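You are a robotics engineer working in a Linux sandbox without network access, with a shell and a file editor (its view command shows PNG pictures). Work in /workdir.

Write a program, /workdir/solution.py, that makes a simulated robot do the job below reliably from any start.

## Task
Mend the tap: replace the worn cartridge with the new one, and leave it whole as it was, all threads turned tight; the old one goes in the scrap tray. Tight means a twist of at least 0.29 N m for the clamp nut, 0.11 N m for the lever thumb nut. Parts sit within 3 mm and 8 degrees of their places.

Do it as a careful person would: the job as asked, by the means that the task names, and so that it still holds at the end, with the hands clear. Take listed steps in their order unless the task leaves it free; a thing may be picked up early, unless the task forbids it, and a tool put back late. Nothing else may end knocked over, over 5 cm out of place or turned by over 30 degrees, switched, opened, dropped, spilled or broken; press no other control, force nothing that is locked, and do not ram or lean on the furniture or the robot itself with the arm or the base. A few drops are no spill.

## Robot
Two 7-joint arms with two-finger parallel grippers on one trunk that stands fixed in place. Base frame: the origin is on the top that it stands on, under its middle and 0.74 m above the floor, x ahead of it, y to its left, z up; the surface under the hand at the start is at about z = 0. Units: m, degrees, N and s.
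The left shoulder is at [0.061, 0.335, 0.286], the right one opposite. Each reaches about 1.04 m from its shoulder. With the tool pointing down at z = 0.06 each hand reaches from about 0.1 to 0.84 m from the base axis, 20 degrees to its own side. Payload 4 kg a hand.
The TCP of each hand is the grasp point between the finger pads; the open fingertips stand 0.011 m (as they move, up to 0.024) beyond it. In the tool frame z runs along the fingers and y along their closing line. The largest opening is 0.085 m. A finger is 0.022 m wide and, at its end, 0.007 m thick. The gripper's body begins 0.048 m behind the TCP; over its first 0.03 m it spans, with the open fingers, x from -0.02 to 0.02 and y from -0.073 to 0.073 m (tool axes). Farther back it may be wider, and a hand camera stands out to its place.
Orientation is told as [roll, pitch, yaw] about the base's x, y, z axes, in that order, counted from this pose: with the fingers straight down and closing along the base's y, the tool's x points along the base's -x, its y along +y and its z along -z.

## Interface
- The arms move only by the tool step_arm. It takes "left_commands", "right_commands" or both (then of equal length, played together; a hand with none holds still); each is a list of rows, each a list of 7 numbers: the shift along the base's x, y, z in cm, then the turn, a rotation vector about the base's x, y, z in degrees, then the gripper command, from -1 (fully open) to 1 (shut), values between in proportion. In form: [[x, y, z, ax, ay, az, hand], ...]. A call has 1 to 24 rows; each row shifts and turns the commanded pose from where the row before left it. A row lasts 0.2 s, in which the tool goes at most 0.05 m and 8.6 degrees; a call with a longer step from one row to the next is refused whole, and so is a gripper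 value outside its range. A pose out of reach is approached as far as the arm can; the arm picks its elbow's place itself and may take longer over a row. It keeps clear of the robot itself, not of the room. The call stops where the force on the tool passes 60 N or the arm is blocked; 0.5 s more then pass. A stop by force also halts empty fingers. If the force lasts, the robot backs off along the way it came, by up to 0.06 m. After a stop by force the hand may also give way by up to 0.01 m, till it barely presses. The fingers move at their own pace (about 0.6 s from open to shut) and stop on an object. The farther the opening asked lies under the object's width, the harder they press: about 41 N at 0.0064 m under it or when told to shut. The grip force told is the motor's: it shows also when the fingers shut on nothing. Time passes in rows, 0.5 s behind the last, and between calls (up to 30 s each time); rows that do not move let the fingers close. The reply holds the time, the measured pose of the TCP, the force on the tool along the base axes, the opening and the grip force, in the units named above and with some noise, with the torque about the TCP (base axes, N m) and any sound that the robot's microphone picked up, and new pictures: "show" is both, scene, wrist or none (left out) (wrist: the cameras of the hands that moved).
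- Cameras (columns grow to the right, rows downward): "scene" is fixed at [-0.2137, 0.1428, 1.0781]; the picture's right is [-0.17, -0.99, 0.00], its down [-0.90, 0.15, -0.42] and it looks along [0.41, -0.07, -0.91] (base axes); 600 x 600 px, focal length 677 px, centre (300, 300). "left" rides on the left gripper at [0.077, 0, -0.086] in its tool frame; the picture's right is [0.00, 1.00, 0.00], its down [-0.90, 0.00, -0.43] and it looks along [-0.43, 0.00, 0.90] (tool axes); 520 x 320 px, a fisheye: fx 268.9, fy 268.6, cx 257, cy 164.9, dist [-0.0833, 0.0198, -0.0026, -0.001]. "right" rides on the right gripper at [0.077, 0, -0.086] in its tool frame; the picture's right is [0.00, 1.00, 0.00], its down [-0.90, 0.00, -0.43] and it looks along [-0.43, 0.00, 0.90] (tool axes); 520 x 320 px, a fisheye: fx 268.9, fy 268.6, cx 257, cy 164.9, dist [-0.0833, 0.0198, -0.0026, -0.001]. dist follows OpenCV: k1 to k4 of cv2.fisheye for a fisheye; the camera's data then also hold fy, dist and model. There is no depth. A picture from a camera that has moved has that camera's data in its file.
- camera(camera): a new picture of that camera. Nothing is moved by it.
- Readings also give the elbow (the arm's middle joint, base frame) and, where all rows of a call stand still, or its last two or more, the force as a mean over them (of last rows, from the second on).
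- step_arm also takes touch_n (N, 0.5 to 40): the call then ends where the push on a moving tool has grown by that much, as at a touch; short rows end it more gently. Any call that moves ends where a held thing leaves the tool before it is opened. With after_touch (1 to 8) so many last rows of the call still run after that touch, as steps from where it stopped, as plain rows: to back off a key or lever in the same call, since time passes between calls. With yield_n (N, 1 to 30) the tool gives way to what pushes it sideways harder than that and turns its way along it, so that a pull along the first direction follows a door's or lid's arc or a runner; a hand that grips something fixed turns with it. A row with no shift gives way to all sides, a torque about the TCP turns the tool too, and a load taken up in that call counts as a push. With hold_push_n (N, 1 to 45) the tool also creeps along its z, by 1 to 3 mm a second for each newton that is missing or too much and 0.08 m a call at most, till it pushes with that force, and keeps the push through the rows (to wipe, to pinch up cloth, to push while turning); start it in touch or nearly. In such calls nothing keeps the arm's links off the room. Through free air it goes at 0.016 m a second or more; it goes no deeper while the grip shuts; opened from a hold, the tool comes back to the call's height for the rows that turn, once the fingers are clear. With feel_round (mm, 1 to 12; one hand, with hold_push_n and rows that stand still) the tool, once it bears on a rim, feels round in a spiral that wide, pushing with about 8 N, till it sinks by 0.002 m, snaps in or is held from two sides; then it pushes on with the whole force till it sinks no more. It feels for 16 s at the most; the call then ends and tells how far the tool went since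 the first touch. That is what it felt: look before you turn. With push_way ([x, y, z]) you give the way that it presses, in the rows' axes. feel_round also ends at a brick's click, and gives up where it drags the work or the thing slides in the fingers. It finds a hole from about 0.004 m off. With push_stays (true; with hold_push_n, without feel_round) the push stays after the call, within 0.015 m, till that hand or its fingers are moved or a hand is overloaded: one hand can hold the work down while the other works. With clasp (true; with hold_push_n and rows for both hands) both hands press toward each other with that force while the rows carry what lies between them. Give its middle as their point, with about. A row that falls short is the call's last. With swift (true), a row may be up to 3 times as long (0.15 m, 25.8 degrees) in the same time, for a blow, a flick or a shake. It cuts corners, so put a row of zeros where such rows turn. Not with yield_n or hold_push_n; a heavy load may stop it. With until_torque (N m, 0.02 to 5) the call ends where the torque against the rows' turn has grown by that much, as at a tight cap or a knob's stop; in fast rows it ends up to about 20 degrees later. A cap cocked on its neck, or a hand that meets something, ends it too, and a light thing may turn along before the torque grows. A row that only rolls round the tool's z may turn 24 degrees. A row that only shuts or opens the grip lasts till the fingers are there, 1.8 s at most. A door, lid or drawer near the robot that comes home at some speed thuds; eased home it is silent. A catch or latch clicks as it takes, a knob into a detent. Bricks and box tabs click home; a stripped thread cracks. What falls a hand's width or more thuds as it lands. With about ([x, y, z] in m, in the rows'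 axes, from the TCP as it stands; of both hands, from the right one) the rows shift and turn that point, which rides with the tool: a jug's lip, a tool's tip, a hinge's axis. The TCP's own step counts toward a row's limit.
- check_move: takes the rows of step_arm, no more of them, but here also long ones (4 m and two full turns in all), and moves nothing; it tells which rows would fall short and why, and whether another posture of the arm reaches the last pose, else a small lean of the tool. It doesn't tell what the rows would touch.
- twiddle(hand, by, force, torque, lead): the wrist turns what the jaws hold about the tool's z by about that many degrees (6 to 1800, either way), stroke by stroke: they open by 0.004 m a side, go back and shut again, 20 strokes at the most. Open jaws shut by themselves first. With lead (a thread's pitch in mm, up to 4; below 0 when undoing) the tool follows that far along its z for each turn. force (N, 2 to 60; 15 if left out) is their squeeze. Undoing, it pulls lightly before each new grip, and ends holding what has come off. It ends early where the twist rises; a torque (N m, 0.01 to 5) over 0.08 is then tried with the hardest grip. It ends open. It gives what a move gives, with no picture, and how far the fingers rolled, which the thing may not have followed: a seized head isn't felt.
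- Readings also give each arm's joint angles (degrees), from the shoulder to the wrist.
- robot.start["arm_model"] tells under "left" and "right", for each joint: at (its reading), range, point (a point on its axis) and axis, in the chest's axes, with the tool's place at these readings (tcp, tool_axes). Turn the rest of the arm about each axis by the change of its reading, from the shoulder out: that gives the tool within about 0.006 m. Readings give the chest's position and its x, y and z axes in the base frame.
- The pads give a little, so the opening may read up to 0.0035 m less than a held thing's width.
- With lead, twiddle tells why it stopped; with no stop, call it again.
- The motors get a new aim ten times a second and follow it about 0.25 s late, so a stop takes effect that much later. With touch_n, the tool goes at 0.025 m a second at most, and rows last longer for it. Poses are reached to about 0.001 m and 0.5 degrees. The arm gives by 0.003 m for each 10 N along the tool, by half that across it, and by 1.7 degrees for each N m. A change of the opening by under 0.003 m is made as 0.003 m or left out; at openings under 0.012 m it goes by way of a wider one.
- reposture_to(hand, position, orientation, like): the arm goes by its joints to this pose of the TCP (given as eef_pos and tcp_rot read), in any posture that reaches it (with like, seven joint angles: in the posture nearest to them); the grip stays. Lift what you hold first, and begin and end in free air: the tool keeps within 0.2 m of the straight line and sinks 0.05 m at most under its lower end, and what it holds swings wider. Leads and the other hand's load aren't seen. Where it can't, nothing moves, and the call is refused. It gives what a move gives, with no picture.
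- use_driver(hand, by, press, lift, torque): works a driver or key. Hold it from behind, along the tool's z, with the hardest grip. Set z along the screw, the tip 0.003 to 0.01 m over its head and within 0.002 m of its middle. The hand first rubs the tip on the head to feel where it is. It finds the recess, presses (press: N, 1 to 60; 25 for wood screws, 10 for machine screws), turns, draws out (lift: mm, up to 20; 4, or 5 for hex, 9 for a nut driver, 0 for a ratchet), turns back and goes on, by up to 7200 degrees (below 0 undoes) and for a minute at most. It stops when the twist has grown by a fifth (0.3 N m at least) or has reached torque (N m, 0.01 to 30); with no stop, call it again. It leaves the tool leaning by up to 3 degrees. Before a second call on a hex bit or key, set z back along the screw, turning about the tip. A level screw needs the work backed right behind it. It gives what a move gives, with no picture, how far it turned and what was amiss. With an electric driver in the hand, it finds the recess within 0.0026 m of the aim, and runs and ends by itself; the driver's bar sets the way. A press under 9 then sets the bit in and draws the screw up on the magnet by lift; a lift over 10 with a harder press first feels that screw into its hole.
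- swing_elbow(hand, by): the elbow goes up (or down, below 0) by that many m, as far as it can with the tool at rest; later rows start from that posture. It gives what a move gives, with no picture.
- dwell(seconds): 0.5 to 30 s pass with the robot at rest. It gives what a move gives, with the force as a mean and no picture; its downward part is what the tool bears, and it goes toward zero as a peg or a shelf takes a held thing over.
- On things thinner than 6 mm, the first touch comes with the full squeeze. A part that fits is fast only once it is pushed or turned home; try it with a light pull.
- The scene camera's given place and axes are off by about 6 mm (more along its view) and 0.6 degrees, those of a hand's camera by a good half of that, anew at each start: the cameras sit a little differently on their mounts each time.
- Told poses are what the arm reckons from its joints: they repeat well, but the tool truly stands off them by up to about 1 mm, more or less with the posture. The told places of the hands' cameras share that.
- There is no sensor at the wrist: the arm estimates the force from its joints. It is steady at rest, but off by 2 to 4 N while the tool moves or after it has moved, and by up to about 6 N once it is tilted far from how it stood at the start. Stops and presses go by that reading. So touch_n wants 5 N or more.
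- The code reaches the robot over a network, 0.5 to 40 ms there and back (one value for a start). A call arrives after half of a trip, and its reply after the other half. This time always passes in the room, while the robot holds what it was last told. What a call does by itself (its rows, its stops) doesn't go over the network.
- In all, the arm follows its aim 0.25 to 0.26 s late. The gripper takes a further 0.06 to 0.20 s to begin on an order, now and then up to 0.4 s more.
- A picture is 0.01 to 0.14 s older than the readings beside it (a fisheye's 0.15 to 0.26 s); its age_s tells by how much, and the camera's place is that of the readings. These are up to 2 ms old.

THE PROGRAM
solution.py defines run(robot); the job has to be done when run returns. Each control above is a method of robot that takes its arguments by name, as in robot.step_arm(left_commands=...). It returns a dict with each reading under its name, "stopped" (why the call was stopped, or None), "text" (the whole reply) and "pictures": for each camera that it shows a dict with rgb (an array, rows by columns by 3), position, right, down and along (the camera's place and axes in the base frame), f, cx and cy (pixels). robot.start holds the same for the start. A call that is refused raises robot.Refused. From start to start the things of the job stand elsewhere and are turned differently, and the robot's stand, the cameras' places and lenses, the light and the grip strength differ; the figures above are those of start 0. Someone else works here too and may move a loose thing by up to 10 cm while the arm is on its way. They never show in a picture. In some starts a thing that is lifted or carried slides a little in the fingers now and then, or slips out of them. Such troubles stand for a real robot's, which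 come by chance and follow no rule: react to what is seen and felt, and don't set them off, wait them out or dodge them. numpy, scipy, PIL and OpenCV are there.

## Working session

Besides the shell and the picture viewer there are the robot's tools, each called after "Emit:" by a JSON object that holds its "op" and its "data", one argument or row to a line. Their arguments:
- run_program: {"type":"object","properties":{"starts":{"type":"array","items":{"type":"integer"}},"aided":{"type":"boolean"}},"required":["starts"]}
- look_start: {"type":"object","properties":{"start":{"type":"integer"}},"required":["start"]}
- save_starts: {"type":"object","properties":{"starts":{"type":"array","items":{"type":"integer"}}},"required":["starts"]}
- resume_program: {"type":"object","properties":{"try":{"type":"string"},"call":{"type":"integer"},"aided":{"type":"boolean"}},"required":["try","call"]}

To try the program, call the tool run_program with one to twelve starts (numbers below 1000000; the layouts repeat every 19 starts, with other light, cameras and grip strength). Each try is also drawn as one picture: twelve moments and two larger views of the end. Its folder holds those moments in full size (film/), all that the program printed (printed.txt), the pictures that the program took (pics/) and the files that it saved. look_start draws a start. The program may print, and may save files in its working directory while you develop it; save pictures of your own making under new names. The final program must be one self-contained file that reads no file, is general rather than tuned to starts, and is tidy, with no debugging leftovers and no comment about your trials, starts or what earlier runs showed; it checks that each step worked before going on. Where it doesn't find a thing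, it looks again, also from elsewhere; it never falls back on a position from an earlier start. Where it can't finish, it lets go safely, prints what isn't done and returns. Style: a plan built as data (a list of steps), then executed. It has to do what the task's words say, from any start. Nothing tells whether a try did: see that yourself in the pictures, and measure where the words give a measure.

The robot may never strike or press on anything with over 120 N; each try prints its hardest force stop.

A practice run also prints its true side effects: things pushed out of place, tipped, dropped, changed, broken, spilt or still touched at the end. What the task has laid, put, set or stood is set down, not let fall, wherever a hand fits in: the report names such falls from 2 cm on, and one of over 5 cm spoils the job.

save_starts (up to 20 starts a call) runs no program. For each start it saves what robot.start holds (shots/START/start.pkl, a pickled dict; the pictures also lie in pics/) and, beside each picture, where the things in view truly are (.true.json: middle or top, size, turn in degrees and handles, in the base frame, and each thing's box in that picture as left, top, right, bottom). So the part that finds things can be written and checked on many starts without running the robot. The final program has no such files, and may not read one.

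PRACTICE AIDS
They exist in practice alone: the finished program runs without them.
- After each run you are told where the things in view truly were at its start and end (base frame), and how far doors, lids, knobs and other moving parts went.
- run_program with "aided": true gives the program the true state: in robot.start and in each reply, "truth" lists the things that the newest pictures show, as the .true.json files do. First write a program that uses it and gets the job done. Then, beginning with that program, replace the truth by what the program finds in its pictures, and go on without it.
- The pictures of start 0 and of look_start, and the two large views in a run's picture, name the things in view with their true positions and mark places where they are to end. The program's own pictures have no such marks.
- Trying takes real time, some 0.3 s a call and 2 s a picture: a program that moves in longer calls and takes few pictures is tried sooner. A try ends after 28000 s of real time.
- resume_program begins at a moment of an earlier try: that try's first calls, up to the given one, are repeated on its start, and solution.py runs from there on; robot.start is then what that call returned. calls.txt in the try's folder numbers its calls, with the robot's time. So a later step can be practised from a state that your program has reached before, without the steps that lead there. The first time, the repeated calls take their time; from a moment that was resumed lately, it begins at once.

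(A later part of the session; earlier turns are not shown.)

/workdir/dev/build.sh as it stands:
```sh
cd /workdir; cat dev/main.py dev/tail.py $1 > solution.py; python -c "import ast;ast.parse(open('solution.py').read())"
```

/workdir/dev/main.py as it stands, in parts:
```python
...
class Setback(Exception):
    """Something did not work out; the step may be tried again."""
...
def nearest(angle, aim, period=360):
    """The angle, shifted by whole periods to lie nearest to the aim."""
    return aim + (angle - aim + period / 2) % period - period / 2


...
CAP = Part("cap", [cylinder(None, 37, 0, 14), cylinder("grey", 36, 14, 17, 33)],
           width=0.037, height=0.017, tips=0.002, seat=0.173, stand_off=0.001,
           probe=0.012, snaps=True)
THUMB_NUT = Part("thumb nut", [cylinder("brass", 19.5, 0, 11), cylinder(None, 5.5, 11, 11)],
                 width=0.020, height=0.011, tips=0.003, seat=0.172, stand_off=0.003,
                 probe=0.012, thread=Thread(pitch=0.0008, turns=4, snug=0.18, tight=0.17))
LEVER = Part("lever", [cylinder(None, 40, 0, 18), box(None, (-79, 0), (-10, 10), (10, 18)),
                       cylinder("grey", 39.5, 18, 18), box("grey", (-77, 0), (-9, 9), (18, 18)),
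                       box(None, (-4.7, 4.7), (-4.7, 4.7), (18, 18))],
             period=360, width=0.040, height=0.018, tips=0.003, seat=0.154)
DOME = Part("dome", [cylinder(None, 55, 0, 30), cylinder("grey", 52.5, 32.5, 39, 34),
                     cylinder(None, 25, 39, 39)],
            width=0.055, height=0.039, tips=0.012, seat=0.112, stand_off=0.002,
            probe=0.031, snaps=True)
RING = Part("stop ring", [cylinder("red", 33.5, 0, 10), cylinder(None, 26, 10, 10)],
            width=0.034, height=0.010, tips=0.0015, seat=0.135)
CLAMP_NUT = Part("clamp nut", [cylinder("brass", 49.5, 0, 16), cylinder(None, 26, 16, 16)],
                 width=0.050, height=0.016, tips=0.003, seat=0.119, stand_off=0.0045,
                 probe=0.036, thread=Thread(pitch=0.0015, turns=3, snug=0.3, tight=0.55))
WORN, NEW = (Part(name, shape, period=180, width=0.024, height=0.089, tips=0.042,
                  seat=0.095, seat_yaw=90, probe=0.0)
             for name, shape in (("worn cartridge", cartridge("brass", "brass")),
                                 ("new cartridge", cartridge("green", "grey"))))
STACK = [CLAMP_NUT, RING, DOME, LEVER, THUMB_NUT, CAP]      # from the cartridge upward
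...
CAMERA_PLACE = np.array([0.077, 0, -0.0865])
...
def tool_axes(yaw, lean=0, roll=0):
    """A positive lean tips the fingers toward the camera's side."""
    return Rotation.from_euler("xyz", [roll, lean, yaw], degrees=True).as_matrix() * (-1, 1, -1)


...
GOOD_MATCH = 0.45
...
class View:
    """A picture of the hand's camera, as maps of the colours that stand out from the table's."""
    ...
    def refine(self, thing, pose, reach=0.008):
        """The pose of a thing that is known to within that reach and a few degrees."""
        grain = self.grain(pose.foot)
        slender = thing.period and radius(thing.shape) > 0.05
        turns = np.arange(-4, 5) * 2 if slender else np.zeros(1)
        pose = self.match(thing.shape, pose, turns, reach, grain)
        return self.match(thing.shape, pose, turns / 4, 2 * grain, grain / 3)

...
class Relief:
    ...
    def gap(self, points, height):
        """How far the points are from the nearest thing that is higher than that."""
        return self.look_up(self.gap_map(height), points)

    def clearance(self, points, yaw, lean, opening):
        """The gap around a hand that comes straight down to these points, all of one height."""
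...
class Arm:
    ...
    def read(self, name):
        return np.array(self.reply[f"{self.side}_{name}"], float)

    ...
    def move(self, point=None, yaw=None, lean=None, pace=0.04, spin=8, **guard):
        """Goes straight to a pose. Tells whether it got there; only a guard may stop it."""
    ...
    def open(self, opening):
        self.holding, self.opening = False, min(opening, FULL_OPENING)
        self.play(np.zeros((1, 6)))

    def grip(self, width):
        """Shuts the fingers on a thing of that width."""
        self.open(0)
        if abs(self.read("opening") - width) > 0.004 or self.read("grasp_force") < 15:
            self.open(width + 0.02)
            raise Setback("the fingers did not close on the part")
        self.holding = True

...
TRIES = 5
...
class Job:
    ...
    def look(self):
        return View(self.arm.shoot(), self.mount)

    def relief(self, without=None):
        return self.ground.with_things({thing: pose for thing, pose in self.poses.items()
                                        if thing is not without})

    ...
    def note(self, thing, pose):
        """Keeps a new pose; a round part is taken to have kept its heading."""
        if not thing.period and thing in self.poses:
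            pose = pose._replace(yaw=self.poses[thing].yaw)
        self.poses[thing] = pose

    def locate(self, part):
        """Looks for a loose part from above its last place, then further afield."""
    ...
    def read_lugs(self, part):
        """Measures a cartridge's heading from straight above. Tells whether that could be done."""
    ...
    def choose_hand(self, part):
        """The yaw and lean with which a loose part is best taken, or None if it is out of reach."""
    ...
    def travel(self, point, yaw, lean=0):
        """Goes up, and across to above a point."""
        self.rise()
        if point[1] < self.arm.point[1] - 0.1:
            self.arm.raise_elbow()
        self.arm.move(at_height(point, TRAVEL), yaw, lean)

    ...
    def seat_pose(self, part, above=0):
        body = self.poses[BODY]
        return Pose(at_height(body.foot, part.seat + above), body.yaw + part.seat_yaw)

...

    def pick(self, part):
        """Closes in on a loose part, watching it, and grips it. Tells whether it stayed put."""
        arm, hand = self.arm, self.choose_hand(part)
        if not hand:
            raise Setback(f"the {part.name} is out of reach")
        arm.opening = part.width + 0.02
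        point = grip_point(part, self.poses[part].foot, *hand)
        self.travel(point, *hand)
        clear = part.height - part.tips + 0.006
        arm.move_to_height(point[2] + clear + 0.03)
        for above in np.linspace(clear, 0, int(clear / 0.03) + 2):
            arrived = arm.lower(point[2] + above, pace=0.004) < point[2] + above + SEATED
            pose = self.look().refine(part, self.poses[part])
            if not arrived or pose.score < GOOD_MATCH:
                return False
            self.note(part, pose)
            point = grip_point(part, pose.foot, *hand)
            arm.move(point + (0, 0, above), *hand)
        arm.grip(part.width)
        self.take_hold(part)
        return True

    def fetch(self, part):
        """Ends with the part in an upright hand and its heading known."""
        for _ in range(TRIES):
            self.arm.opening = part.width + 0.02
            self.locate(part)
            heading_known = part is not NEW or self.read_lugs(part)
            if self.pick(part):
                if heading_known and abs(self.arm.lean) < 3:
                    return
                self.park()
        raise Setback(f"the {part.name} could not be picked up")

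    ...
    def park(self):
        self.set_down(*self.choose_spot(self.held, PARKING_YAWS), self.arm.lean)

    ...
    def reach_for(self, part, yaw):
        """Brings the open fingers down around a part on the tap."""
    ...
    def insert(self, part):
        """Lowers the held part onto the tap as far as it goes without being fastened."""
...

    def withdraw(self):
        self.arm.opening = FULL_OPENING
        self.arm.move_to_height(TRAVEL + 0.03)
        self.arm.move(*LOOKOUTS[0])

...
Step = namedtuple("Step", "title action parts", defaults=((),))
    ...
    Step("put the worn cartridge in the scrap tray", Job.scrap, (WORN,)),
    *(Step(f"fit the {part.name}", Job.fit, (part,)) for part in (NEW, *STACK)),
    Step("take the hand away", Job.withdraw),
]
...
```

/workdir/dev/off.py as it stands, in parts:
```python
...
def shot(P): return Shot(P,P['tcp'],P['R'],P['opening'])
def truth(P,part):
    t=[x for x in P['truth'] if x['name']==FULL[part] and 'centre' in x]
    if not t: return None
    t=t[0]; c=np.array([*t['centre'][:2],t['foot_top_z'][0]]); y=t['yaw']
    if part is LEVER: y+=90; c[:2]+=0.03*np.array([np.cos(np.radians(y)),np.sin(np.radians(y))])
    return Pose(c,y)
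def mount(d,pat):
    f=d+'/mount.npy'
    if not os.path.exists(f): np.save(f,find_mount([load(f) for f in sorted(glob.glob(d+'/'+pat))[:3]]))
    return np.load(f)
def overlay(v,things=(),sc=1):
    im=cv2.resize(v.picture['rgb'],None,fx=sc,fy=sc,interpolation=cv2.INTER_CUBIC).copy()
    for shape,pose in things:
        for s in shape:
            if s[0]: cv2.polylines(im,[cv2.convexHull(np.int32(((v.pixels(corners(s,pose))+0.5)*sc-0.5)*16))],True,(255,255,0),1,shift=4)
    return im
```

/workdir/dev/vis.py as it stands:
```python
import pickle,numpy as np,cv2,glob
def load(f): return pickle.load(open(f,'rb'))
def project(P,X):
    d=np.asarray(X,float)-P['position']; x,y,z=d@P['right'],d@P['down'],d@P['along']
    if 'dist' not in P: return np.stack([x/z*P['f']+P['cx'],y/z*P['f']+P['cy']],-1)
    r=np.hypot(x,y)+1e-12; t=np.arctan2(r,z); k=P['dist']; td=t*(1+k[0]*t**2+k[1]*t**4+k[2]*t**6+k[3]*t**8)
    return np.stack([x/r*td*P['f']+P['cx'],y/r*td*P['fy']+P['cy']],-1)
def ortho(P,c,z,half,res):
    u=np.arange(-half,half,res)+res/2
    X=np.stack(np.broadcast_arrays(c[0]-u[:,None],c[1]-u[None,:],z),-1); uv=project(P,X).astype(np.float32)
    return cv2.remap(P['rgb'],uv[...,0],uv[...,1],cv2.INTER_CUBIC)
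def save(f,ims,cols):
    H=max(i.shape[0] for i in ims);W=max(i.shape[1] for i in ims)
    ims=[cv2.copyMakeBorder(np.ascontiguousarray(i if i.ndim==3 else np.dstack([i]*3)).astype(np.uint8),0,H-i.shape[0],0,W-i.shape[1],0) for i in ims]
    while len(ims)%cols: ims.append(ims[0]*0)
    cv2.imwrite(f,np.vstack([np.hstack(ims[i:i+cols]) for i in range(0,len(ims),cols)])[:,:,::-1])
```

```bash
cd /workdir && sed -n 320,700p dev/main.py
```

```text
            labels = np.zeros((2 * half + 1, 2 * half + 1), np.uint8)
            for (colour, _), outline in zip(shape, self.outlines(shape, trial, middle[2])):
                fill(labels, outline / step + half, names.index(colour) + 1)
            wanted = self.template(labels, len(names), halo / step)
            scores = weight * sum(cv2.matchTemplate(seen[..., i], wanted[..., i], cv2.TM_CCORR)
                                  for i in range(seen.shape[2])) / 2
            if scores.max() > best.score:
                where = np.unravel_index(scores.argmax(), scores.shape)
                best = Pose(feet[where], trial.yaw, scores.max())
        return best

    @staticmethod
    def template(labels, count, halo):
        """Weights that reward each colour inside its outline, not around it, and its edges."""
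        masks = [labels == label for label in range(2, count + 1)]
        rims = [(distance_to(mask) < halo) & ~mask & (labels != 1) for mask in masks]
        areas = [mask - rim * mask.sum() / max(1, rim.sum()) for mask, rim in zip(masks, rims)]
        edges = edge_field(np.dstack(masks), 1)
        return np.float32(np.dstack([np.dstack(areas) / max(1, np.sum(masks)),
                                     edges / (np.linalg.norm(edges, axis=2).sum() + 1e-9)]))

    def refine(self, thing, pose, reach=0.008):
        """The pose of a thing that is known to within that reach and a few degrees."""
        grain = self.grain(pose.foot)
        slender = thing.period and radius(thing.shape) > 0.05
        turns = np.arange(-4, 5) * 2 if slender else np.zeros(1)
        pose = self.match(thing.shape, pose, turns, reach, grain)
        return self.match(thing.shape, pose, turns / 4, 2 * grain, grain / 3)

    def scan(self, thing, centre, reach, allowed):
        """The best pose of a thing on the table anywhere within reach of a centre."""
        tile = 0.1
        ticks = np.arange(-round(reach / tile), round(reach / tile) + 1) * tile
        slender = radius(thing.shape) > 0.05
        turns = np.arange(0, thing.period, 10) if slender else [0]
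        rough = []
        for foot in (at_height(centre, 0) + (x, y, 0) for x in ticks for y in ticks):
            if self.shows(foot):
                step = max(self.grain(foot), radius(thing.shape) / 30)
                rough.append(self.match(thing.shape, Pose(foot), turns, 0.55 * tile, step, allowed))
        rough.sort(key=lambda pose: -pose.score)
        fine = [self.refine(thing, pose) for pose in rough[:4] if pose.score > GOOD_MATCH / 4]
        return best_of(fine)


def best_of(poses):
    return max(poses, key=lambda pose: pose.score, default=Pose(np.zeros(3), score=0))


class Relief:
    """A map of the heights on the table."""
    STEP = 0.005
    CORNER = np.array([-0.2, -0.7])
    SIZE = (200, 280)
    TALL = 0.5

    def __init__(self, heights):
        self.heights = heights
        self.gaps = {}

    @classmethod
    def cells(cls):
        return np.dstack([np.moveaxis(np.indices(cls.SIZE), 0, -1) * cls.STEP + cls.CORNER,
                          np.zeros(cls.SIZE)])

    @classmethod
    def surveyed(cls, views, poses):
        """Tall wherever no view shows the bare table and none of the known things is near."""
        bare = np.max([sample(view.bare, view.pixels(cls.cells())) for view in views], axis=0) > 0.5
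        known = cls(np.zeros(cls.SIZE, np.float32)).with_things(poses)
        ground = cls(np.float32(cls.TALL * (~bare & (known.gap_map(0) > 0.04))))
        return ground.with_things({Thing("trunk", TRUNK): Pose(np.zeros(3))})

    def with_things(self, poses):
        heights = self.heights.copy()
        for thing, pose in poses.items():
            for points in (corners(solid, pose) for solid in thing.shape):
                layer = np.zeros_like(heights)
                fill(layer, (points[:, :2] - self.CORNER)[:, ::-1] / self.STEP, points[:, 2].max())
                heights = np.maximum(heights, layer)
        return Relief(heights)

    def look_up(self, layer, points):
        index = np.clip(np.int32(np.round((points[..., :2] - self.CORNER) / self.STEP)),
                        0, np.array(self.SIZE) - 1)
        return layer[index[..., 0], index[..., 1]]

    def gap_map(self, height):
        height = round(height / self.STEP) * self.STEP
        if height not in self.gaps:
            self.gaps[height] = distance_to(self.heights > height + 1e-4) * self.STEP
        return self.gaps[height]

    def gap(self, points, height):
        """How far the points are from the nearest thing that is higher than that."""
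        return self.look_up(self.gap_map(height), points)

    def clearance(self, points, yaw, lean, opening):
        """The gap around a hand that comes straight down to these points, all of one height."""
        gaps = []
        for *place, size in hand_discs(opening):
            discs = points + tool_axes(yaw, lean) @ place
            low = discs[..., 2].min() - size * abs(np.sin(np.radians(lean))) - 0.005
            gaps.append(self.gap(discs, max(low, 0.005)) - size)
        return np.min(gaps, axis=0)


# ---------------------------------------------------------------- moving

class Slip(Setback):
    """The held part has left the fingers."""


class Arm:
    """One arm. It keeps the pose that it was told: a point, and yaw, lean and roll."""
    MOST_ROWS = 24

    def __init__(self, robot, side):
        self.robot, self.side, self.reply = robot, side, robot.start
        self.opening = FULL_OPENING
        self.holding = False
        self.snapped = False
        self.resync()

    def read(self, name):
        return np.array(self.reply[f"{self.side}_{name}"], float)

    @property
    def height(self):
        return self.read("eef_pos")[2]

    def resync(self):
        self.point = self.read("eef_pos")
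        self.roll, self.lean, yaw = self.read("tcp_rot")
        self.yaw = nearest(yaw, easy_yaw(self.point) + self.read("joint angles")[6])

    def call(self, control, **arguments):
        """Runs a control of the robot and tells why it stopped early, if it did."""
        self.reply = getattr(self.robot, control)(**arguments)
        text = self.reply["text"]
        self.snapped |= "snap" in text
        return self.reply["stopped"] or ("out of reach" if "out of reach" in text else "")

    def play(self, steps, **options):
        """Runs rows of a shift and a turn each, and makes sure that what is held is still there."""
        hand = 1 - 2 * self.opening / FULL_OPENING
        rows = [[float(value) for value in (*step, hand)] for step in steps]
        stop = self.call("step_arm", **{f"{self.side}_commands": rows}, **options)
        if "left the tool" in stop:
            self.call("dwell", seconds=1.5)
        if self.holding and self.read("opening") < 0.004:
            self.holding = False
            self.resync()
            raise Slip("the part slipped out of the fingers")
        return stop

    def rest(self, rows, **options):
        stop = self.play(np.zeros((rows, 6)), **options)
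        self.resync()
        return stop

    def move(self, point=None, yaw=None, lean=None, pace=0.04, spin=8, **guard):
        """Goes straight to a pose. Tells whether it got there; only a guard may stop it."""
        point = self.point if point is None else np.array(point, float)
        angles = np.array([self.yaw if yaw is None else yaw, self.lean if lean is None else lean, 0])
        for _ in range(3):
            start = np.array([self.yaw, self.lean, self.roll])
            count = int(max(np.linalg.norm(point - self.point) / pace,
                            np.linalg.norm(angles - start) / spin)) + 1
            axes = [tool_axes(*between) for between in np.linspace(start, angles, count + 1)]
            steps = [np.r_[100 * (point - self.point) / count,
                           Rotation.from_matrix(b @ a.T).as_rotvec(degrees=True)]
                     for a, b in zip(axes, axes[1:])]
            stop = ""
            while steps and not stop:
                stop, steps = self.play(steps[:self.MOST_ROWS], **guard), steps[self.MOST_ROWS:]
            if not stop:
                self.point, (self.yaw, self.lean, self.roll) = point, angles
                return True
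            self.resync()
            if "the amount asked" in stop:
                return False
            if "left the tool" not in stop and "out of reach" not in stop:
                break
        raise Setback(f"the arm was stopped ({stop})")

    def move_to_height(self, height, **options):
        return self.move(at_height(self.point, height), **options)

    def lower(self, height, pace=0.002):
        """Goes gently down to a height, or until something bears the tool. Tells the height."""
        while self.point[2] > height + 1e-4:
            start = self.point[2]
            drop = min(start - height, self.MOST_ROWS * pace)
            count = min(int(drop / pace) + 1, self.MOST_ROWS)
            stop = self.play([(0, 0, -100 * drop / count, 0, 0, 0)] * count, touch_n=6)
            self.point = at_height(self.point, self.height if stop else start - drop)
            if stop and start - self.height < 0.001:
                break
        return self.height

    def open(self, opening):
        self.holding, self.opening = False, min(opening, FULL_OPENING)
        self.play(np.zeros((1, 6)))

    def grip(self, width):
        """Shuts the fingers on a thing of that width."""
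        self.open(0)
        if abs(self.read("opening") - width) > 0.004 or self.read("grasp_force") < 15:
            self.open(width + 0.02)
            raise Setback("the fingers did not close on the part")
        self.holding = True

    def raise_elbow(self):
        """Brings the elbow back over the arm's line if it has swung out toward the wall."""
        aside = (turn(-easy_yaw(self.point)) @ (self.read("elbow") - SHOULDER))[1]
        if aside > 0.06:
            self.call("swing_elbow", hand=self.side, by=0.25)
            self.resync()

    def shoot(self):
        """Takes a picture once the arm has settled."""
        self.rest(3, show="wrist")
        return Shot(self.reply["pictures"][self.side], self.point,
                    tool_axes(self.yaw, self.lean, self.roll), self.read("opening"))


# ---------------------------------------------------------------- the job

TRIES = 5
TRAVEL = 0.25                   # the TCP's height between places
STROKE = (-265, -75)            # the yaws between which the wrist turns a nut
WORK_YAW = -90
PARKING_YAWS = (-90, -135, -180, -225)
IN_FRONT = 0.14                 # parts are put down ahead of this line, clear of the trunk
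SEATED = 0.0025                 # how far above its place a part may read and still be home
LEFT_REST = (0.25, 0.68, 0.40)
LOOKOUTS = [((0.33, 0.0, 0.42), -90), ((0.36, -0.2, 0.40), -180), ((0.30, 0.15, 0.42), -180),
            ((0.26, 0.18, 0.36), -265), ((0.22, 0.08, 0.38), -130), ((0.42, -0.1, 0.36), -265)]


class Job:
    def __init__(self, robot):
        self.robot = robot
        self.arm = None
        self.mount = None
        self.ground = Relief(np.zeros(Relief.SIZE, np.float32))
        self.poses = {}         # where each thing was last seen or put
        self.mounted = {WORN, *STACK}
        self.held = None
        self.held_yaw = 0       # the hand's yaw less that of the held part

    # Finding things

    def look(self):
        return View(self.arm.shoot(), self.mount)

    def relief(self, without=None):
        return self.ground.with_things({thing: pose for thing, pose in self.poses.items()
                                        if thing is not without})

    def scan(self, view, thing, centre=(0.3, 0.05, 0), reach=0.4):
        """Searches a view for a thing, leaving out the places that other things take up."""
        relief = self.relief(without=thing)
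        pose = view.scan(thing, centre, reach, lambda feet: relief.gap(feet, 0.005) > 0.005)
        floor = relief.look_up(relief.heights, pose.foot)
        if pose.score and 0 < floor < 0.01:
            pose = view.refine(thing, pose._replace(foot=at_height(pose.foot, floor)))
        return pose

    def search(self, thing, views=()):
        """Finds a thing in the views at hand, or else from one lookout after the other."""
        pose = best_of([self.scan(view, thing) for view in views])
        for point, yaw in reversed(LOOKOUTS):
            if pose.score > GOOD_MATCH:
                break
            self.go_to_lookout(point, yaw)
            pose = self.scan(self.look(), thing)
        if pose.score <= GOOD_MATCH:
            raise Setback(f"the {thing.name} is not to be seen")
        self.note(thing, pose)

    def note(self, thing, pose):
        """Keeps a new pose; a round part is taken to have kept its heading."""
        if not thing.period and thing in self.poses:
            pose = pose._replace(yaw=self.poses[thing].yaw)
        self.poses[thing] = pose

    def locate(self, part):
        """Looks for a loose part from above its last place, then further afield."""
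        hand = self.choose_hand(part)
        if hand:
            self.travel(grip_point(part, self.poses[part].foot, *hand), *hand)
            pose = self.scan(self.look(), part, self.poses[part].foot, 0.1)
            if pose.score > GOOD_MATCH:
                return self.note(part, pose)
        try:
            self.search(part)
        except Setback:
            self.put_on_tap(part)       # the one place left is the tap; gripping it there will tell
            raise

    def read_lugs(self, part):
        """Measures a cartridge's heading from straight above. Tells whether that could be done."""
        pose, relief, opening = self.poses[part], self.relief(), part.width + 0.02
        options = []
        for yaw in easy_yaw(pose.foot) + np.arange(-120, 121, 10):
            for height in (0.16, 0.2):
                point = at_height(pose.foot - tool_axes(yaw) @ self.mount[:3], height)
                margin = min(relief.clearance(point, yaw, 0, opening),
                             reach_margin(at_height(point, TRAVEL), yaw, 0), 0.025)
                options.append((margin - abs(yaw - self.arm.yaw) / 1e5 - height / 50, yaw, *point))
        margin, yaw, *point = max(options)
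        if margin < 0.005:
            return False
        self.travel(point, yaw)
        self.arm.move(point)
        view = self.look()
        pose = view.match(part.shape, pose, np.arange(0, 180, 3), 0.005, 0.0004)
        pose = view.match(part.shape, pose, np.arange(-6, 7) / 2, 0.001, 0.00025)
        if pose.score > GOOD_MATCH:
            self.note(part, pose)
        return pose.score > GOOD_MATCH

    # Choosing places and ways

    def margin(self, relief, part, feet, yaw, lean):
        """The room for the hand, and the reach to spare, when it holds a part at these places."""
        points = grip_point(part, feet, yaw, lean)
        reach = np.minimum(reach_margin(points, yaw, lean),
                           reach_margin(at_height(points, TRAVEL), yaw, lean))
        return relief.clearance(points, yaw, lean, part.width + 0.02), reach

    def choose_hand(self, part):
        """The yaw and lean with which a loose part is best taken, or None if it is out of reach."""
        pose, relief = self.poses[part], self.relief(without=part)
        easy = easy_yaw(pose.foot)
        usual = pose.yaw + (180 if part is LEVER else WORK_YAW - self.poses[BODY].yaw)
        usual = easy if part.period == 180 else nearest(usual, easy)
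        best, choice = -np.inf, None
        for lean in (0, 12, 24, 36):
            for twist in range(-270, 271, 10):
                if part is LEVER and abs(nearest(twist, 0, 180)) > 40:
                    continue
                room, reach = self.margin(relief, part, pose.foot, usual + twist, lean)
                merit = min(room, 0.015) + min(reach, 0.01) - lean / 1000 - abs(twist) / 50000
                if reach > 0.005 and merit > best:
                    best, choice = merit, (usual + twist, lean)
        return choice

    def choose_spot(self, part, yaws):
        """A roomy place near the tap to put the held part down, and the hand's yaw for it."""
        relief, feet = self.relief(without=part), Relief.cells()[::2, ::2]
        feet = feet[feet[..., 0] > IN_FRONT]
        costs = []
        for rank, yaw in enumerate(yaws):
            room, reach = self.margin(relief, part, feet, yaw, self.arm.lean)
            outline = [corner for solid in part.shape if solid[0]
                       for corner in corners(solid, Pose(0, yaw - self.held_yaw))]
            space = np.min([relief.gap(feet + corner, 0) for corner in outline], axis=0)
            spare = np.min([room + 0.02, space, reach / 2], axis=0)
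            cost = (np.linalg.norm(feet - self.poses[BODY].foot, axis=1) + 0.03 * rank
                    + 20 * np.maximum(0.04 - spare, 0) + 4 * np.maximum(0.07 - spare, 0))
            costs.append(np.where(np.min([room, space, reach], axis=0) > 0.005, cost, np.inf))
        if np.isinf(np.min(costs)):
            raise Setback(f"there is no room to put the {part.name} down")
        rank, index = np.unravel_index(np.argmin(costs), np.shape(costs))
        return feet[index], yaws[rank]

    # Handling

    def rise(self):
        if self.arm.point[2] < TRAVEL - 0.002:
            self.arm.move_to_height(TRAVEL)

    def travel(self, point, yaw, lean=0):
        """Goes up, and across to above a point."""
        self.rise()
        if point[1] < self.arm.point[1] - 0.1:
            self.arm.raise_elbow()
        self.arm.move(at_height(point, TRAVEL), yaw, lean)
```

```bash
cd /workdir && sed -n '/## fit the stop ring/,$p' runs/028_start45/log.txt | head -30
```

```text
## fit the stop ring
344 travel<locate<fetch t602 p 169.8 159.7 250.2 r 0.5 0.1 -90.1 F -0 1 1 T 0.02 o 54.1 g0 q7 -15 ey -0.14 
345 rest<shoot<look t603 p 170.1 159.6 250.1 r 0.3 -0.1 -90.2 F -0 1 1 T -0.01 o 54.1 g0 q7 -15 ey -0.14 
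   NOTE stop ring 0.80 [170.  160.9   0. ] 0.0 err [-0.  -0.1  0. ] -0.0 tilt 0 
346 travel<pick<fetch t604 p 170.1 161.0 250.0 r 0.0 0.3 -89.7 F -1 2 1 T 0.03 o 54.1 g0 q7 -14 ey -0.14 
347 pick<fetch<fit t605 p 169.5 161.0 69.2 r -0.1 -0.1 -89.7 F -1 1 0 T 0.02 o 54.1 g0 q7 -24 ey -0.08 
348 lower<pick<fetch t608 p 169.5 161.3 39.1 r -0.1 0.0 -89.7 F 0 2 1 T -0.06 o 54.1 g0 q7 -26 ey -0.07 
349 rest<shoot<look t608 p 169.6 161.1 39.1 r 0.0 0.0 -89.7 F 0 1 2 T -0.05 o 54.1 g0 q7 -26 ey -0.07 
350 rise<travel<locate t610 p 170.2 161.3 250.5 r -0.1 0.1 -89.7 F -0 0 -1 T -0.05 o 54.1 g0 q7 -14 ey -0.14 
351 travel<locate<fetch t611 p 170.1 161.3 249.6 r 0.0 0.0 -90.2 F -1 0 -0 T -0.08 o 54.1 g0 q7 -15 ey -0.14 
352 rest<shoot<look t612 p 170.1 161.2 249.7 r 0.0 0.1 -90.2 F -1 0 -0 T -0.08 o 54.1 g0 q7 -15 ey -0.14 
   NOTE stop ring 0.79 [169.6 160.4   0. ] 0.0 err [-0.4 -0.6  0. ] -0.0 tilt 0 
353 travel<pick<fetch t613 p 169.5 160.6 249.7 r 0.0 0.1 -90.2 F -1 1 0 T -0.06 o 54.1 g0 q7 -15 ey -0.14 
354 pick<fetch<fit t615 p 169.6 160.0 69.3 r 0.0 0.0 -90.2 F -0 2 0 T 0.10 o 54.1 g0 q7 -24 ey -0.08 
355 lower<pick<fetch t617 p 169.9 159.9 38.6 r 0.0 0.0 -90.2 F -1 1 -0 T 0.10 o 54.1 g0 q7 -26 ey -0.07 
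356 rest<shoot<look t618 p 170.0 160.0 38.9 r 0.0 0.1 -90.2 F -1 1 -0 T 0.10 o 54.1 g0 q7 -26 ey -0.07 
357 rise<travel<locate t620 p 169.5 159.7 250.6 r -0.1 0.1 -90.2 F -2 0 0 T -0.05 o 54.1 g0 q7 -15 ey -0.14 
358 travel<locate<fetch t621 p 168.7 160.5 250.5 r 0.0 0.1 -89.7 F -2 0 0 T -0.10 o 54.1 g0 q7 -15 ey -0.14 
359 rest<shoot<look t622 p 168.8 160.5 250.5 r 0.0 0.1 -89.7 F -1 0 0 T -0.10 o 54.1 g0 q7 -15 ey -0.14 
   NOTE stop ring 0.80 [169.6 160.9   0. ] 0.0 err [-0.4 -0.1  0. ] -0.0 tilt 0 
360 travel<pick<fetch t623 p 170.1 160.8 249.4 r -0.4 -0.2 -90.2 F -1 0 1 T -0.05 o 54.1 g0 q7 -15 ey -0.14 
361 pick<fetch<fit t625 p 169.7 161.0 69.1 r -0.1 -0.2 -90.2 F -0 1 -1 T 0.00 o 54.1 g0 q7 -24 ey -0.08 
362 lower<pick<fetch t627 p 169.7 160.8 38.4 r -0.1 -0.2 -90.2 F -2 1 -1 T 0.00 o 54.1 g0 q7 -26 ey -0.07 
363 rest<shoot<look t628 p 169.9 161.0 38.8 r -0.1 -0.1 -90.2 F -2 1 -1 T -0.01 o 54.1 g0 q7 -26 ey -0.07 
364 rise<travel<locate t630 p 169.8 161.1 250.2 r -0.1 -0.1 -90.2 F -2 1 0 T -0.08 o 54.1 g0 q7 -14 ey -0.14 
365 travel<locate<fetch t631 p 169.9 161.2 249.8 r -0.1 -0.1 -89.7 F -2 1 0 T -0.09 o 54.1 g0 q7 -14 ey -0.14 
366 rest<shoot<look t632 p 170.0 161.2 249.7 r -0.1 -0.1 -89.7 F -2 1 0 T -0.09 o 54.1 g0 q7 -14 ey -0.14 
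   NOTE stop ring 0.80 [169.6 160.9   0. ] 0.0 err [-0.4 -0.1  0. ] -0.0 tilt 0 
367 travel<pick<fetch t633 p 169.5 160.7 250.6 r -0.1 -0.1 -90.2 F -1 1 1 T -0.04 o 54.1 g0 q7 -15 ey -0.14 
368 pick<fetch<fit t635 p 169.6 161.2 70.7 r -0.1 -0.1 -90.2 F -1 2 2 T 0.04 o 54.1 g0 q7 -24 ey -0.08 
```

```bash
cd /workdir && grep AXIS runs/028_start45/log.txt; cat > dev/t3.py <<'E'
import sys; sys.path.insert(0,'dev')
from off import *
d='runs/028_start45'
m=mount(d,'00*_survey.pkl'); print(m)
ims=[]
for f in ['349_look','356_look']:
    P=load(f'{d}/{f}.pkl'); v=View(shot(P),m); t=truth(P,RING)
    p=v.refine(RING,t); print(p,t)
    ims.append(overlay(v,[(RING.shape,p)],1.5))
    ims.append(cv2.resize(np.uint8(255*np.dstack([v.colours['red'],v.colours['grey'],v.clear*0.3])),None,fx=1.5,fy=1.5))
save('dev/a.png',ims,2)
E
python dev/t3.py
```

```text
   AXIS [274.5 230.    0. ] 0.0 [0.275, 0.23, 0.131] mount [ 75.1  -3.  -84.9  -0.1]
   AXIS [275.3 230.    0. ] 0.0 [0.275, 0.23, 0.131] mount [ 75.1  -3.  -84.9  -0.1]
[ 0.08 -0.   -0.08 -0.07]
Pose(foot=array([0.17, 0.16, 0.  ]), yaw=np.float64(-90.0), score=np.float32(0.35661507)) Pose(foot=array([0.17, 0.16, 0.  ]), yaw=-90.0, score=1.0)
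Pose(foot=array([0.17, 0.16, 0.  ]), yaw=np.float64(-90.0), score=np.float32(0.36462343)) Pose(foot=array([0.17, 0.16, 0.  ]), yaw=-90.0, score=1.0)
```

View /workdir/dev/a.png

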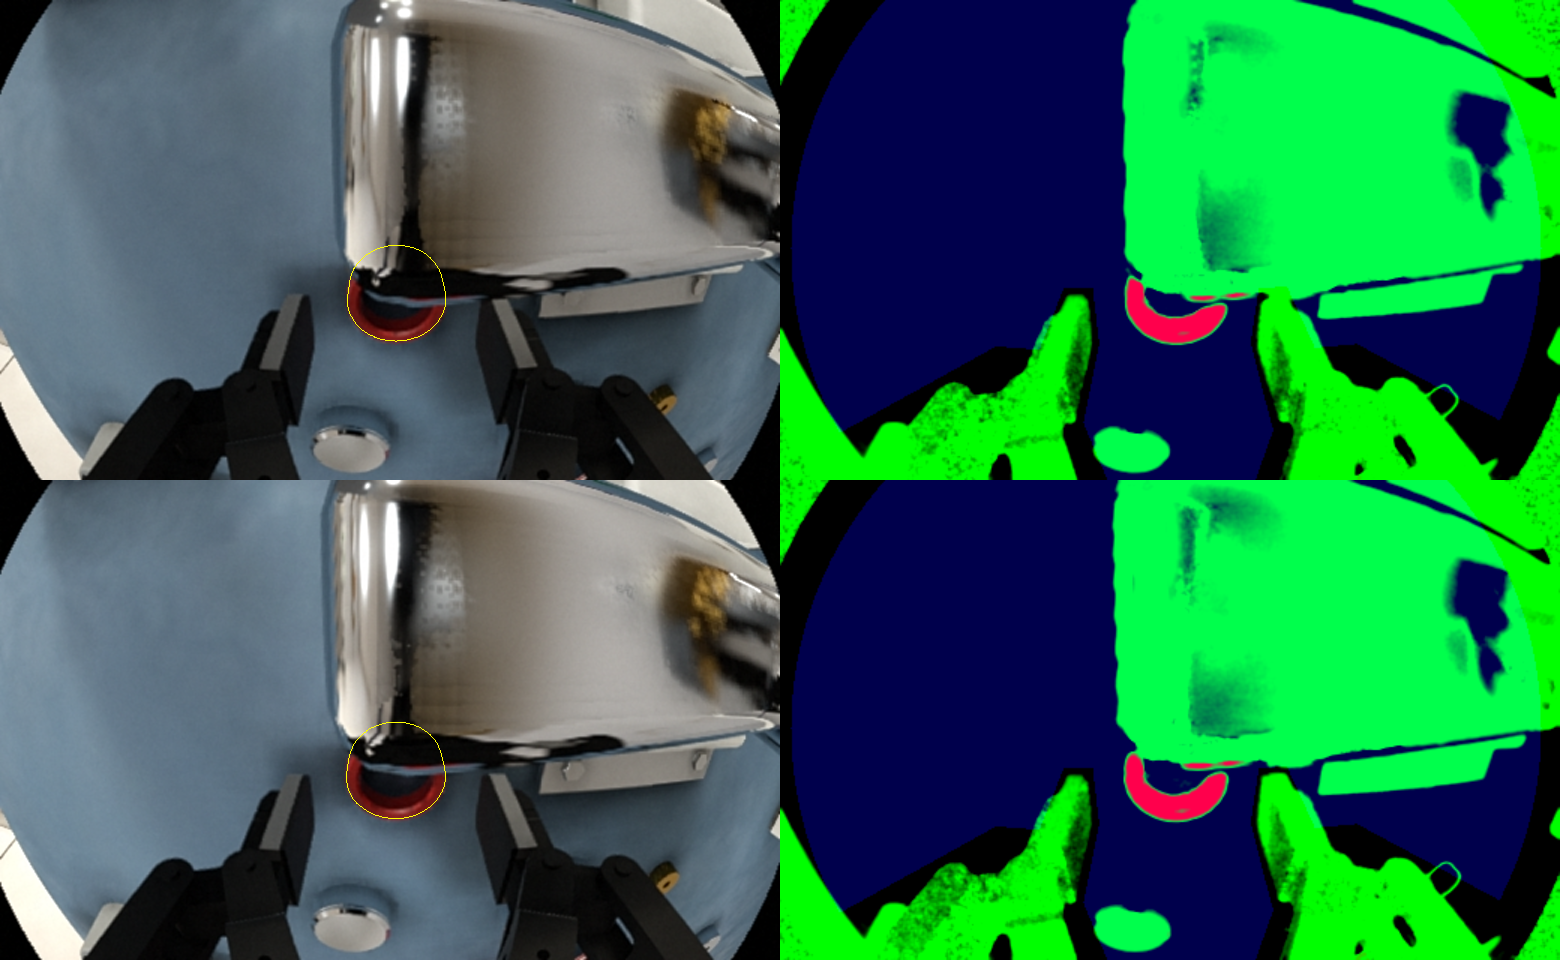

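```bash
cd /workdir && python - <<'E'
s=open('dev/main.py').read()
def rep(a,b):
    global s
    assert s.count(a)==1,(s.count(a),a)
    s=s.replace(a,b)
rep('''            gaps.append(self.gap(discs, max(low, 0.005)) - size)
        return np.min(gaps, axis=0)
''','''            gaps.append(self.gap(discs, max(low, 0.005)) - size)
        return np.min(gaps, axis=0)

    def sight(self, points, yaw, lean):
        """The gap around the camera's line of sight to what lies between the fingers there."""
        line = np.linspace(CAMERA_PLACE, (0.025, 0, 0.02), 6)[1:-1] @ tool_axes(yaw, lean).T
        return np.min([self.gap(points + place, (points + place)[..., 2].min()) for place in line],
                      axis=0)
''')
rep('''        return relief.clearance(points, yaw, lean, part.width + 0.02), reach
''','''        room = np.minimum(relief.clearance(points, yaw, lean, part.width + 0.02),
                          relief.sight(points, yaw, lean) + 0.004)
        return room, reach
''')
rep('''    def choose_hand(self, part):''','''    def choose_hand(self, part, failed=()):''')
rep('''                merit = min(room, 0.015) + min(reach, 0.01) - lean / 1000 - abs(twist) / 50000
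''','''                merit = (min(room, 0.015) + min(reach, 0.01) - lean / 1000 - abs(twist) / 50000
                         - 0.004 * sum(abs(usual + twist - yaw) < 35 for yaw in failed))
''')
rep('''    def pick(self, part):
        """Closes in on a loose part, watching it, and grips it. Tells whether it stayed put."""
        arm, hand = self.arm, self.choose_hand(part)
''','''    def pick(self, part, failed):
        """Closes in on a loose part, watching it, and grips it. Tells whether it stayed put."""
        arm, hand = self.arm, self.choose_hand(part, failed)
''')
rep('''        for _ in range(TRIES):
            self.arm.opening = part.width + 0.02
            self.locate(part)
            heading_known = part is not NEW or self.read_lugs(part)
            if self.pick(part):
                if heading_known and abs(self.arm.lean) < 3:
                    return
                self.park()
''','''        failed = []
        for _ in range(TRIES):
            self.arm.opening = part.width + 0.02
            self.locate(part)
            heading_known = part is not NEW or self.read_lugs(part)
            if not self.pick(part, failed):
                failed.append(self.arm.yaw)
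            elif heading_known and abs(self.arm.lean) < 3:
                return
            else:
                self.park()
''')
rep('''    def withdraw(self):''','''    def straighten(self, part):
        """Turns the lever, within its play on the stem, until it points along the spout."""
        seat = self.seat_pose(part)
        yaw = nearest(seat.yaw, -180, 180)
        for _ in range(3):
            self.travel(seat.foot, yaw)
            seen = self.look().refine(part, seat, reach=0.003)
            self.note(part, seen)
            if seen.score < GOOD_MATCH:
                raise Setback(f"the {part.name} does not show on the tap")
            if abs(seen.yaw - seat.yaw) < 3:
                return
            self.reach_for(part, yaw + seen.yaw - seat.yaw)
            self.arm.grip(part.width)
            self.arm.move(yaw=yaw, spin=2, until_torque=0.3)
            self.arm.open(part.width + 0.015)
        raise Setback(f"the {part.name} does not point along the spout")

    def withdraw(self):''')
rep('''    *(Step(f"fit the {part.name}", Job.fit, (part,)) for part in (NEW, *STACK)),
''','''    *(Step(f"fit the {part.name}", Job.fit, (part,)) for part in (NEW, CLAMP_NUT, RING, DOME, LEVER)),
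    Step("straighten the lever", Job.straighten, (LEVER,)),
    *(Step(f"fit the {part.name}", Job.fit, (part,)) for part in (THUMB_NUT, CAP)),
''')
open('dev/main.py','w').write(s)
E
bash dev/build.sh; grep -n "worn" runs/028_start45/log.txt | head; sed -n '/## put the worn/,/## fit the new/p' runs/028_start45/log.txt | cut -c1-200
```

```text
218:## put the worn cartridge in the scrap tray
## put the worn cartridge in the scrap tray
204 travel<reach_for<lift_off t362 p 275.2 230.3 249.7 r 0.3 0.0 -89.9 F -1 1 0 T -0.21 o 43.5 g0 q7 18 ey -0.07 
205 reach_for<lift_off<scrap t363 p 275.7 230.3 217.7 r 0.1 0.1 -89.9 F -1 2 -1 T 0.11 o 43.5 g0 q7 18 ey -0.07 
206 lower<reach_for<lift_off t366 p 275.6 230.2 160.9 r 0.2 0.1 -89.9 F 1 0 -0 T 0.03 o 43.5 g0 q7 18 ey -0.06 
207 open<grip<lift_off t368 p 275.6 230.3 160.9 r 0.2 0.2 -89.9 F 1 0 0 T 0.00 o 24.0 g37 q7 18 ey -0.06 
208 lift_off<scrap t370 p 275.6 230.4 181.2 r 0.2 0.2 -89.9 F 0 1 0 T -0.04 o 24.0 g38 q7 18 ey -0.06 
209 rise<lift_off<scrap t370 p 275.1 230.1 250.2 r 0.1 0.1 -89.9 F 0 -0 -0 T -0.13 o 24.0 g38 q7 18 ey -0.07 
210 travel<scrap t373 p 267.9 -65.7 249.9 r 0.4 0.1 -98.1 F -1 1 0 T 0.01 o 24.0 g37 q7 29 ey -0.29 
211 rest<shoot<look t374 p 267.9 -64.9 249.7 r 0.4 -0.1 -98.0 F -2 1 0 T 0.05 o 24.0 g38 q7 28 ey -0.29 
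   NOTE scrap tray 0.73 [267.7 -65.    0. ] 81.0 err [0.7 1.  0. ] 0.0 tilt 0 
212 travel<set_down<scrap t376 p 268.6 -67.3 250.4 r 0.0 0.3 -98.5 F -1 1 -1 T -0.01 o 24.0 g38 q7 29 ey -0.30 
213 set_down<scrap t378 p 268.6 -66.6 111.1 r 0.0 0.3 -98.6 F 1 -2 -0 T 0.03 o 24.0 g38 q7 28 ey -0.22 
214 lower<set_down<scrap t382 p 268.8 -66.9 81.3 r 0.0 0.3 -98.6 F -2 1 0 T 0.09 o 24.0 g38 q7 27 ey -0.20 ["stopped in row 17 (right hand): the force on the tool changed by as much as was asked; the 
215 lower<set_down<scrap t383 p 269.0 -66.1 81.3 r 0.0 0.2 -98.6 F -1 -0 1 T -0.04 o 24.0 g38 q7 27 ey -0.20 ["stopped in row 3 (right hand): the force on the tool changed by as much as was asked; the
216 open<release<set_down t384 p 269.1 -66.1 81.2 r 0.0 0.2 -98.6 F -1 -0 1 T -0.04 o 38.8 g0 q7 27 ey -0.20 
217 rise<set_down<scrap t386 p 269.1 -67.1 248.9 r 0.0 0.2 -98.6 F -0 0 0 T -0.07 o 38.8 g0 q7 29 ey -0.29 
218 rest<shoot<look t387 p 269.0 -67.1 249.0 r 0.0 0.2 -98.6 F -0 1 0 T -0.07 o 38.8 g0 q7 29 ey -0.29 
## fit the new cartridge
```

Emit:
{"op": "run_program", "data": {
  "starts": [42,57],
  "aided": true
}}

```text
start 42: the program ran to its end; ended at 423 s after 242 calls; force stops 0; side effects: none; picture: runs/029_start42/film.png
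truly, at the start (base frame, m): new cartridge middle [0.125, 0.233, 0.044], turned 169.0 degrees; tap lever middle [0.195, 0.13, 0.163], turned -90.0 degrees; tap dome middle [0.225, 0.13, 0.131], turned -90.0 degrees; lever cap middle [0.225, 0.13, 0.181], turned -90.0 degrees; scrap tray top [0.158, -0.054, 0.004], turned -69.0 degrees; leaflet middle [0.517, 0.119, 0.133], turned -90.0 degrees; scrap tray middle [0.158, -0.054, 0.018], turned -69.0 degrees
truly, at the end (base frame, m): new cartridge middle [0.125, 0.233, 0.044], turned 169.0 degrees; heat stop ring middle [0.2, 0.261, 0.005], turned -135.0 degrees; tap lever middle [0.34, -0.191, 0.009], turned 0.0 degrees; clamp nut middle [0.33, 0.231, 0.008], turned -45.0 degrees; tap dome middle [0.432, -0.209, 0.019], turned -180.0 degrees; lever thumb nut middle [0.31, -0.09, 0.006], turned -32.0 degrees; lever cap middle [0.32, -0.009, 0.009], turned -90.0 degrees; worn cartridge middle [0.159, -0.052, 0.048], turned -79.0 degrees; scrap tray top [0.158, -0.054, 0.004], turned -69.0 degrees; scrap tray middle [0.158, -0.054, 0.018], turned -69.0 degrees; leaflet middle [0.517, 0.119, 0.133], turned -90.0 degrees
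Stopped: the arm was stopped (out of reach).
Not done: fit the new cartridge; fit the clamp nut; fit the stop ring; fit the dome; fit the lever; straighten the lever; fit the thumb nut; fit the cap; take the hand away.
t 423 calls 242 elbow -0.34 ['224:the arm was stopped (out of reach)', '233:the arm was stopped (out of reach)', '236:the arm was stopped (out of reach)', '239:the arm was stopped (out of reach)', '242:the arm was stopped (out of reach)']

start 57: the program ran to its end; ended at 893 s after 523 calls; force stops 0; side effects: none; picture: runs/029_start57/film.png
truly, at the start (base frame, m): new cartridge middle [0.097, 0.1, 0.044], turned -7.0 degrees; tap lever middle [0.195, 0.13, 0.163], turned -90.0 degrees; tap dome middle [0.225, 0.13, 0.131], turned -90.0 degrees; lever cap middle [0.225, 0.13, 0.181], turned -90.0 degrees; scrap tray top [0.273, -0.185, 0.004], turned -116.0 degrees; leaflet middle [0.498, 0.252, 0.133], turned -87.0 degrees; scrap tray middle [0.273, -0.185, 0.018], turned -116.0 degrees
truly, at the end (base frame, m): new cartridge middle [0.225, 0.131, 0.139], turned -90.0 degrees; tap lever middle [0.195, 0.13, 0.163], turned -90.0 degrees; tap dome middle [0.225, 0.13, 0.131], turned -90.0 degrees; lever cap middle [0.225, 0.13, 0.181], turned -90.0 degrees; worn cartridge middle [0.271, -0.186, 0.048], turned -116.0 degrees; scrap tray top [0.273, -0.185, 0.004], turned -116.0 degrees
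The tap is mended and the worn cartridge is in the scrap tray.
t 893 calls 523 elbow -0.35 []
```

```bash
cd /workdir; sed -n '/## fit the new/,$p' runs/029_start42/log.txt | cut -c1-330 | head -30;  sed -n '/## straighten/,/## fit the thumb/p' runs/029_start57/log.txt | cut -c1-200
```

```text
## fit the new cartridge
220 travel<locate<fetch t398 p 127.3 232.2 249.2 r 0.0 0.1 173.1 F 0 -1 0 T 0.01 o 44.8 g0 q7 -88 ey -0.07 
221 rest<shoot<look t399 p 127.4 232.1 250.0 r 0.0 0.1 173.2 F 0 -1 0 T -0.01 o 44.8 g0 q7 -88 ey -0.07 
   NOTE new cartridge 0.53 [125.5 234.    0. ] 0.0 err [0.5 1.  0. ] 11.0 tilt 0 
222 travel<read_lugs<fetch t400 p 124.5 226.1 249.6 r 0.0 0.0 -179.8 F 1 -2 -0 T -0.04 o 44.8 g0 q7 -82 ey -0.08 ['right hand out of reach, approached as far as the arm can: row 2 (row 2: the arm would meet the other arm; short by 0.007 m and 7.0 degrees)']
223 travel<read_lugs<fetch t401 p 124.5 226.2 249.4 r 0.1 0.0 -179.8 F 1 -1 -0 T -0.04 o 44.8 g0 q7 -82 ey -0.08 ['right hand out of reach, approached as far as the arm can: row 1 (row 1: the arm would meet the other arm; short by 0.007 m and 7.0 degrees)']
224 travel<read_lugs<fetch t402 p 124.5 226.2 249.5 r 0.0 0.0 -179.8 F 1 -2 -0 T -0.06 o 44.8 g0 q7 -82 ey -0.08 ['right hand out of reach, approached as far as the arm can: row 1 (row 1: the arm would meet the other arm; short by 0.007 m and 7.0 degrees)']
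   SETBACK the arm was stopped (out of reach)
225 travel<locate<fetch t403 p 125.6 233.6 250.2 r 0.0 0.1 163.4 F 2 -1 0 T -0.03 o 44.8 g0 q7 -97 ey -0.07 
226 rest<shoot<look t404 p 125.6 233.5 250.6 r 0.0 0.0 163.5 F 2 -1 0 T -0.03 o 44.8 g0 q7 -97 ey -0.07 
   NOTE new cartridge 0.57 [125.9 234.    0. ] 0.0 err [0.9 1.  0. ] 11.0 tilt 0 
227 travel<read_lugs<fetch t408 p 100.6 160.9 250.4 r -0.2 0.1 -106.6 F 0 -1 -0 T 0.02 o 44.8 g0 q7 -18 ey -0.14 
228 read_lugs<fetch<fit t409 p 99.9 160.3 160.1 r -0.2 0.0 -106.8 F 2 -2 0 T -0.04 o 44.8 g0 q7 -20 ey -0.11 
229 rest<shoot<look t410 p 100.0 160.3 160.5 r -0.2 0.0 -106.8 F 2 -2 0 T -0.05 o 44.8 g0 q7 -20 ey -0.11 
   NOTE new cartridge 0.68 [125.  233.2   0. ] 169.5 err [-0.   0.2  0. ] 0.5 tilt 0 
230 rise<travel<pick t412 p 101.1 159.9 251.1 r -0.2 0.2 -106.8 F 1 -1 1 T 0.04 o 44.8 g0 q7 -18 ey -0.14 
231 travel<pick<fetch t414 p 118.5 212.2 249.5 r 0.0 0.0 -163.4 F -0 -1 -0 T 0.03 o 44.8 g0 q7 -68 ey -0.09 ['right hand out of reach, approached as far as the arm can: row 8 (row 8: the arm would meet the other arm; short by 0.007 m and 7.0 degrees)']
232 travel<pick<fetch t415 p 118.5 212.1 249.7 r 0.0 0.0 -163.4 F -0 -0 -0 T 0.02 o 44.8 g0 q7 -68 ey -0.09 ['right hand out of reach, approached as far as the arm can: row 1 (row 1: the arm would meet the other arm; short by 0.007 m and 8.0 degrees)']
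233 travel<pick<fetch t416 p 118.6 212.1 249.6 r 0.0 0.0 -163.4 F -0 -0 -0 T 0.03 o 44.8 g0 q7 -68 ey -0.09 ['right hand out of reach, approached as far as the arm can: row 1 (row 1: the arm would meet the other arm; short by 0.007 m and 8.0 degrees)']
   SETBACK the arm was stopped (out of reach)
234 travel<locate<fetch t416 p 118.6 212.1 249.6 r 0.0 0.0 -163.4 F -0 -0 -0 T 0.03 o 44.8 g0 q7 -68 ey -0.09 ['right hand out of reach, approached as far as the arm can: row 1 (row 1: the arm would meet the other arm; short by 0.007 m and 8.0 degrees)']
235 travel<locate<fetch t417 p 118.5 212.1 249.6 r 0.0 0.0 -163.4 F -0 -0 -0 T 0.01 o 44.8 g0 q7 -68 ey -0.09 ['right hand out of reach, approached as far as the arm can: row 1 (row 1: the arm would meet the other arm; short by 0.007 m and 8.0 degrees)']
236 travel<locate<fetch t418 p 118.5 212.1 249.6 r 0.0 0.0 -163.4 F -0 -0 -0 T 0.02 o 44.8 g0 q7 -68 ey -0.09 ['right hand out of reach, approached as far as the arm can: row 1 (row 1: the arm would meet the other arm; short by 0.007 m and 8.0 degrees)']
   SETBACK the arm was stopped (out of reach)
237 travel<locate<fetch t419 p 118.5 212.1 249.6 r 0.0 0.0 -163.4 F -0 -0 -0 T 0.03 o 44.8 g0 q7 -68 ey -0.09 ['right hand out of reach, approached as far as the arm can: row 1 (row 1: the arm would meet the other arm; short by 0.007 m and 8.0 degrees)']
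238 travel<locate<fetch t420 p 118.5 212.1 249.6 r 0.0 0.0 -163.4 F -0 -0 -0 T 0.02 o 44.8 g0 q7 -68 ey -0.09 ['right hand out of reach, approached as far as the arm can: row 1 (row 1: the arm would meet the other arm; short by 0.007 m and 8.0 degrees)']
239 travel<locate<fetch t420 p 118.6 212.1 249.6 r 0.0 0.0 -163.4 F -0 -0 -1 T 0.02 o 44.8 g0 q7 -68 ey -0.09 ['right hand out of reach, approached as far as the arm can: row 1 (row 1: the arm would meet the other arm; short by 0.007 m and 8.0 degrees)']
   SETBACK the arm was stopped (out of reach)
240 travel<locate<fetch t421 p 118.6 212.1 249.6 r 0.0 0.0 -163.4 F -0 -0 -0 T 0.02 o 44.8 g0 q7 -68 ey -0.09 ['right hand out of reach, approached as far as the arm can: row 1 (row 1: the arm would meet the other arm; short by 0.007 m and 8.0 degrees)']
241 travel<locate<fetch t422 p 118.5 212.1 249.6 r 0.0 0.0 -163.4 F -0 -0 -0 T 0.01 o 44.8 g0 q7 -68 ey -0.09 ['right hand out of reach, approached as far as the arm can: row 1 (row 1: the arm would meet the other arm; short by 0.007 m and 8.0 degrees)']
## straighten the lever
401 travel<straighten t706 p 224.7 129.8 249.7 r 0.3 0.2 -180.0 F 0 0 -1 T -0.05 o 54.7 g0 q7 -68 ey -0.15 
402 rest<shoot<look t707 p 224.7 129.8 249.7 r 0.3 0.2 -180.0 F -0 0 -1 T -0.06 o 54.7 g0 q7 -68 ey -0.15 
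   NOTE lever 0.67 [225.7 129.7 154. ] 0.0 err [ 0.7 -0.3  5. ] 0.0 tilt 4 
## fit the thumb nut
```

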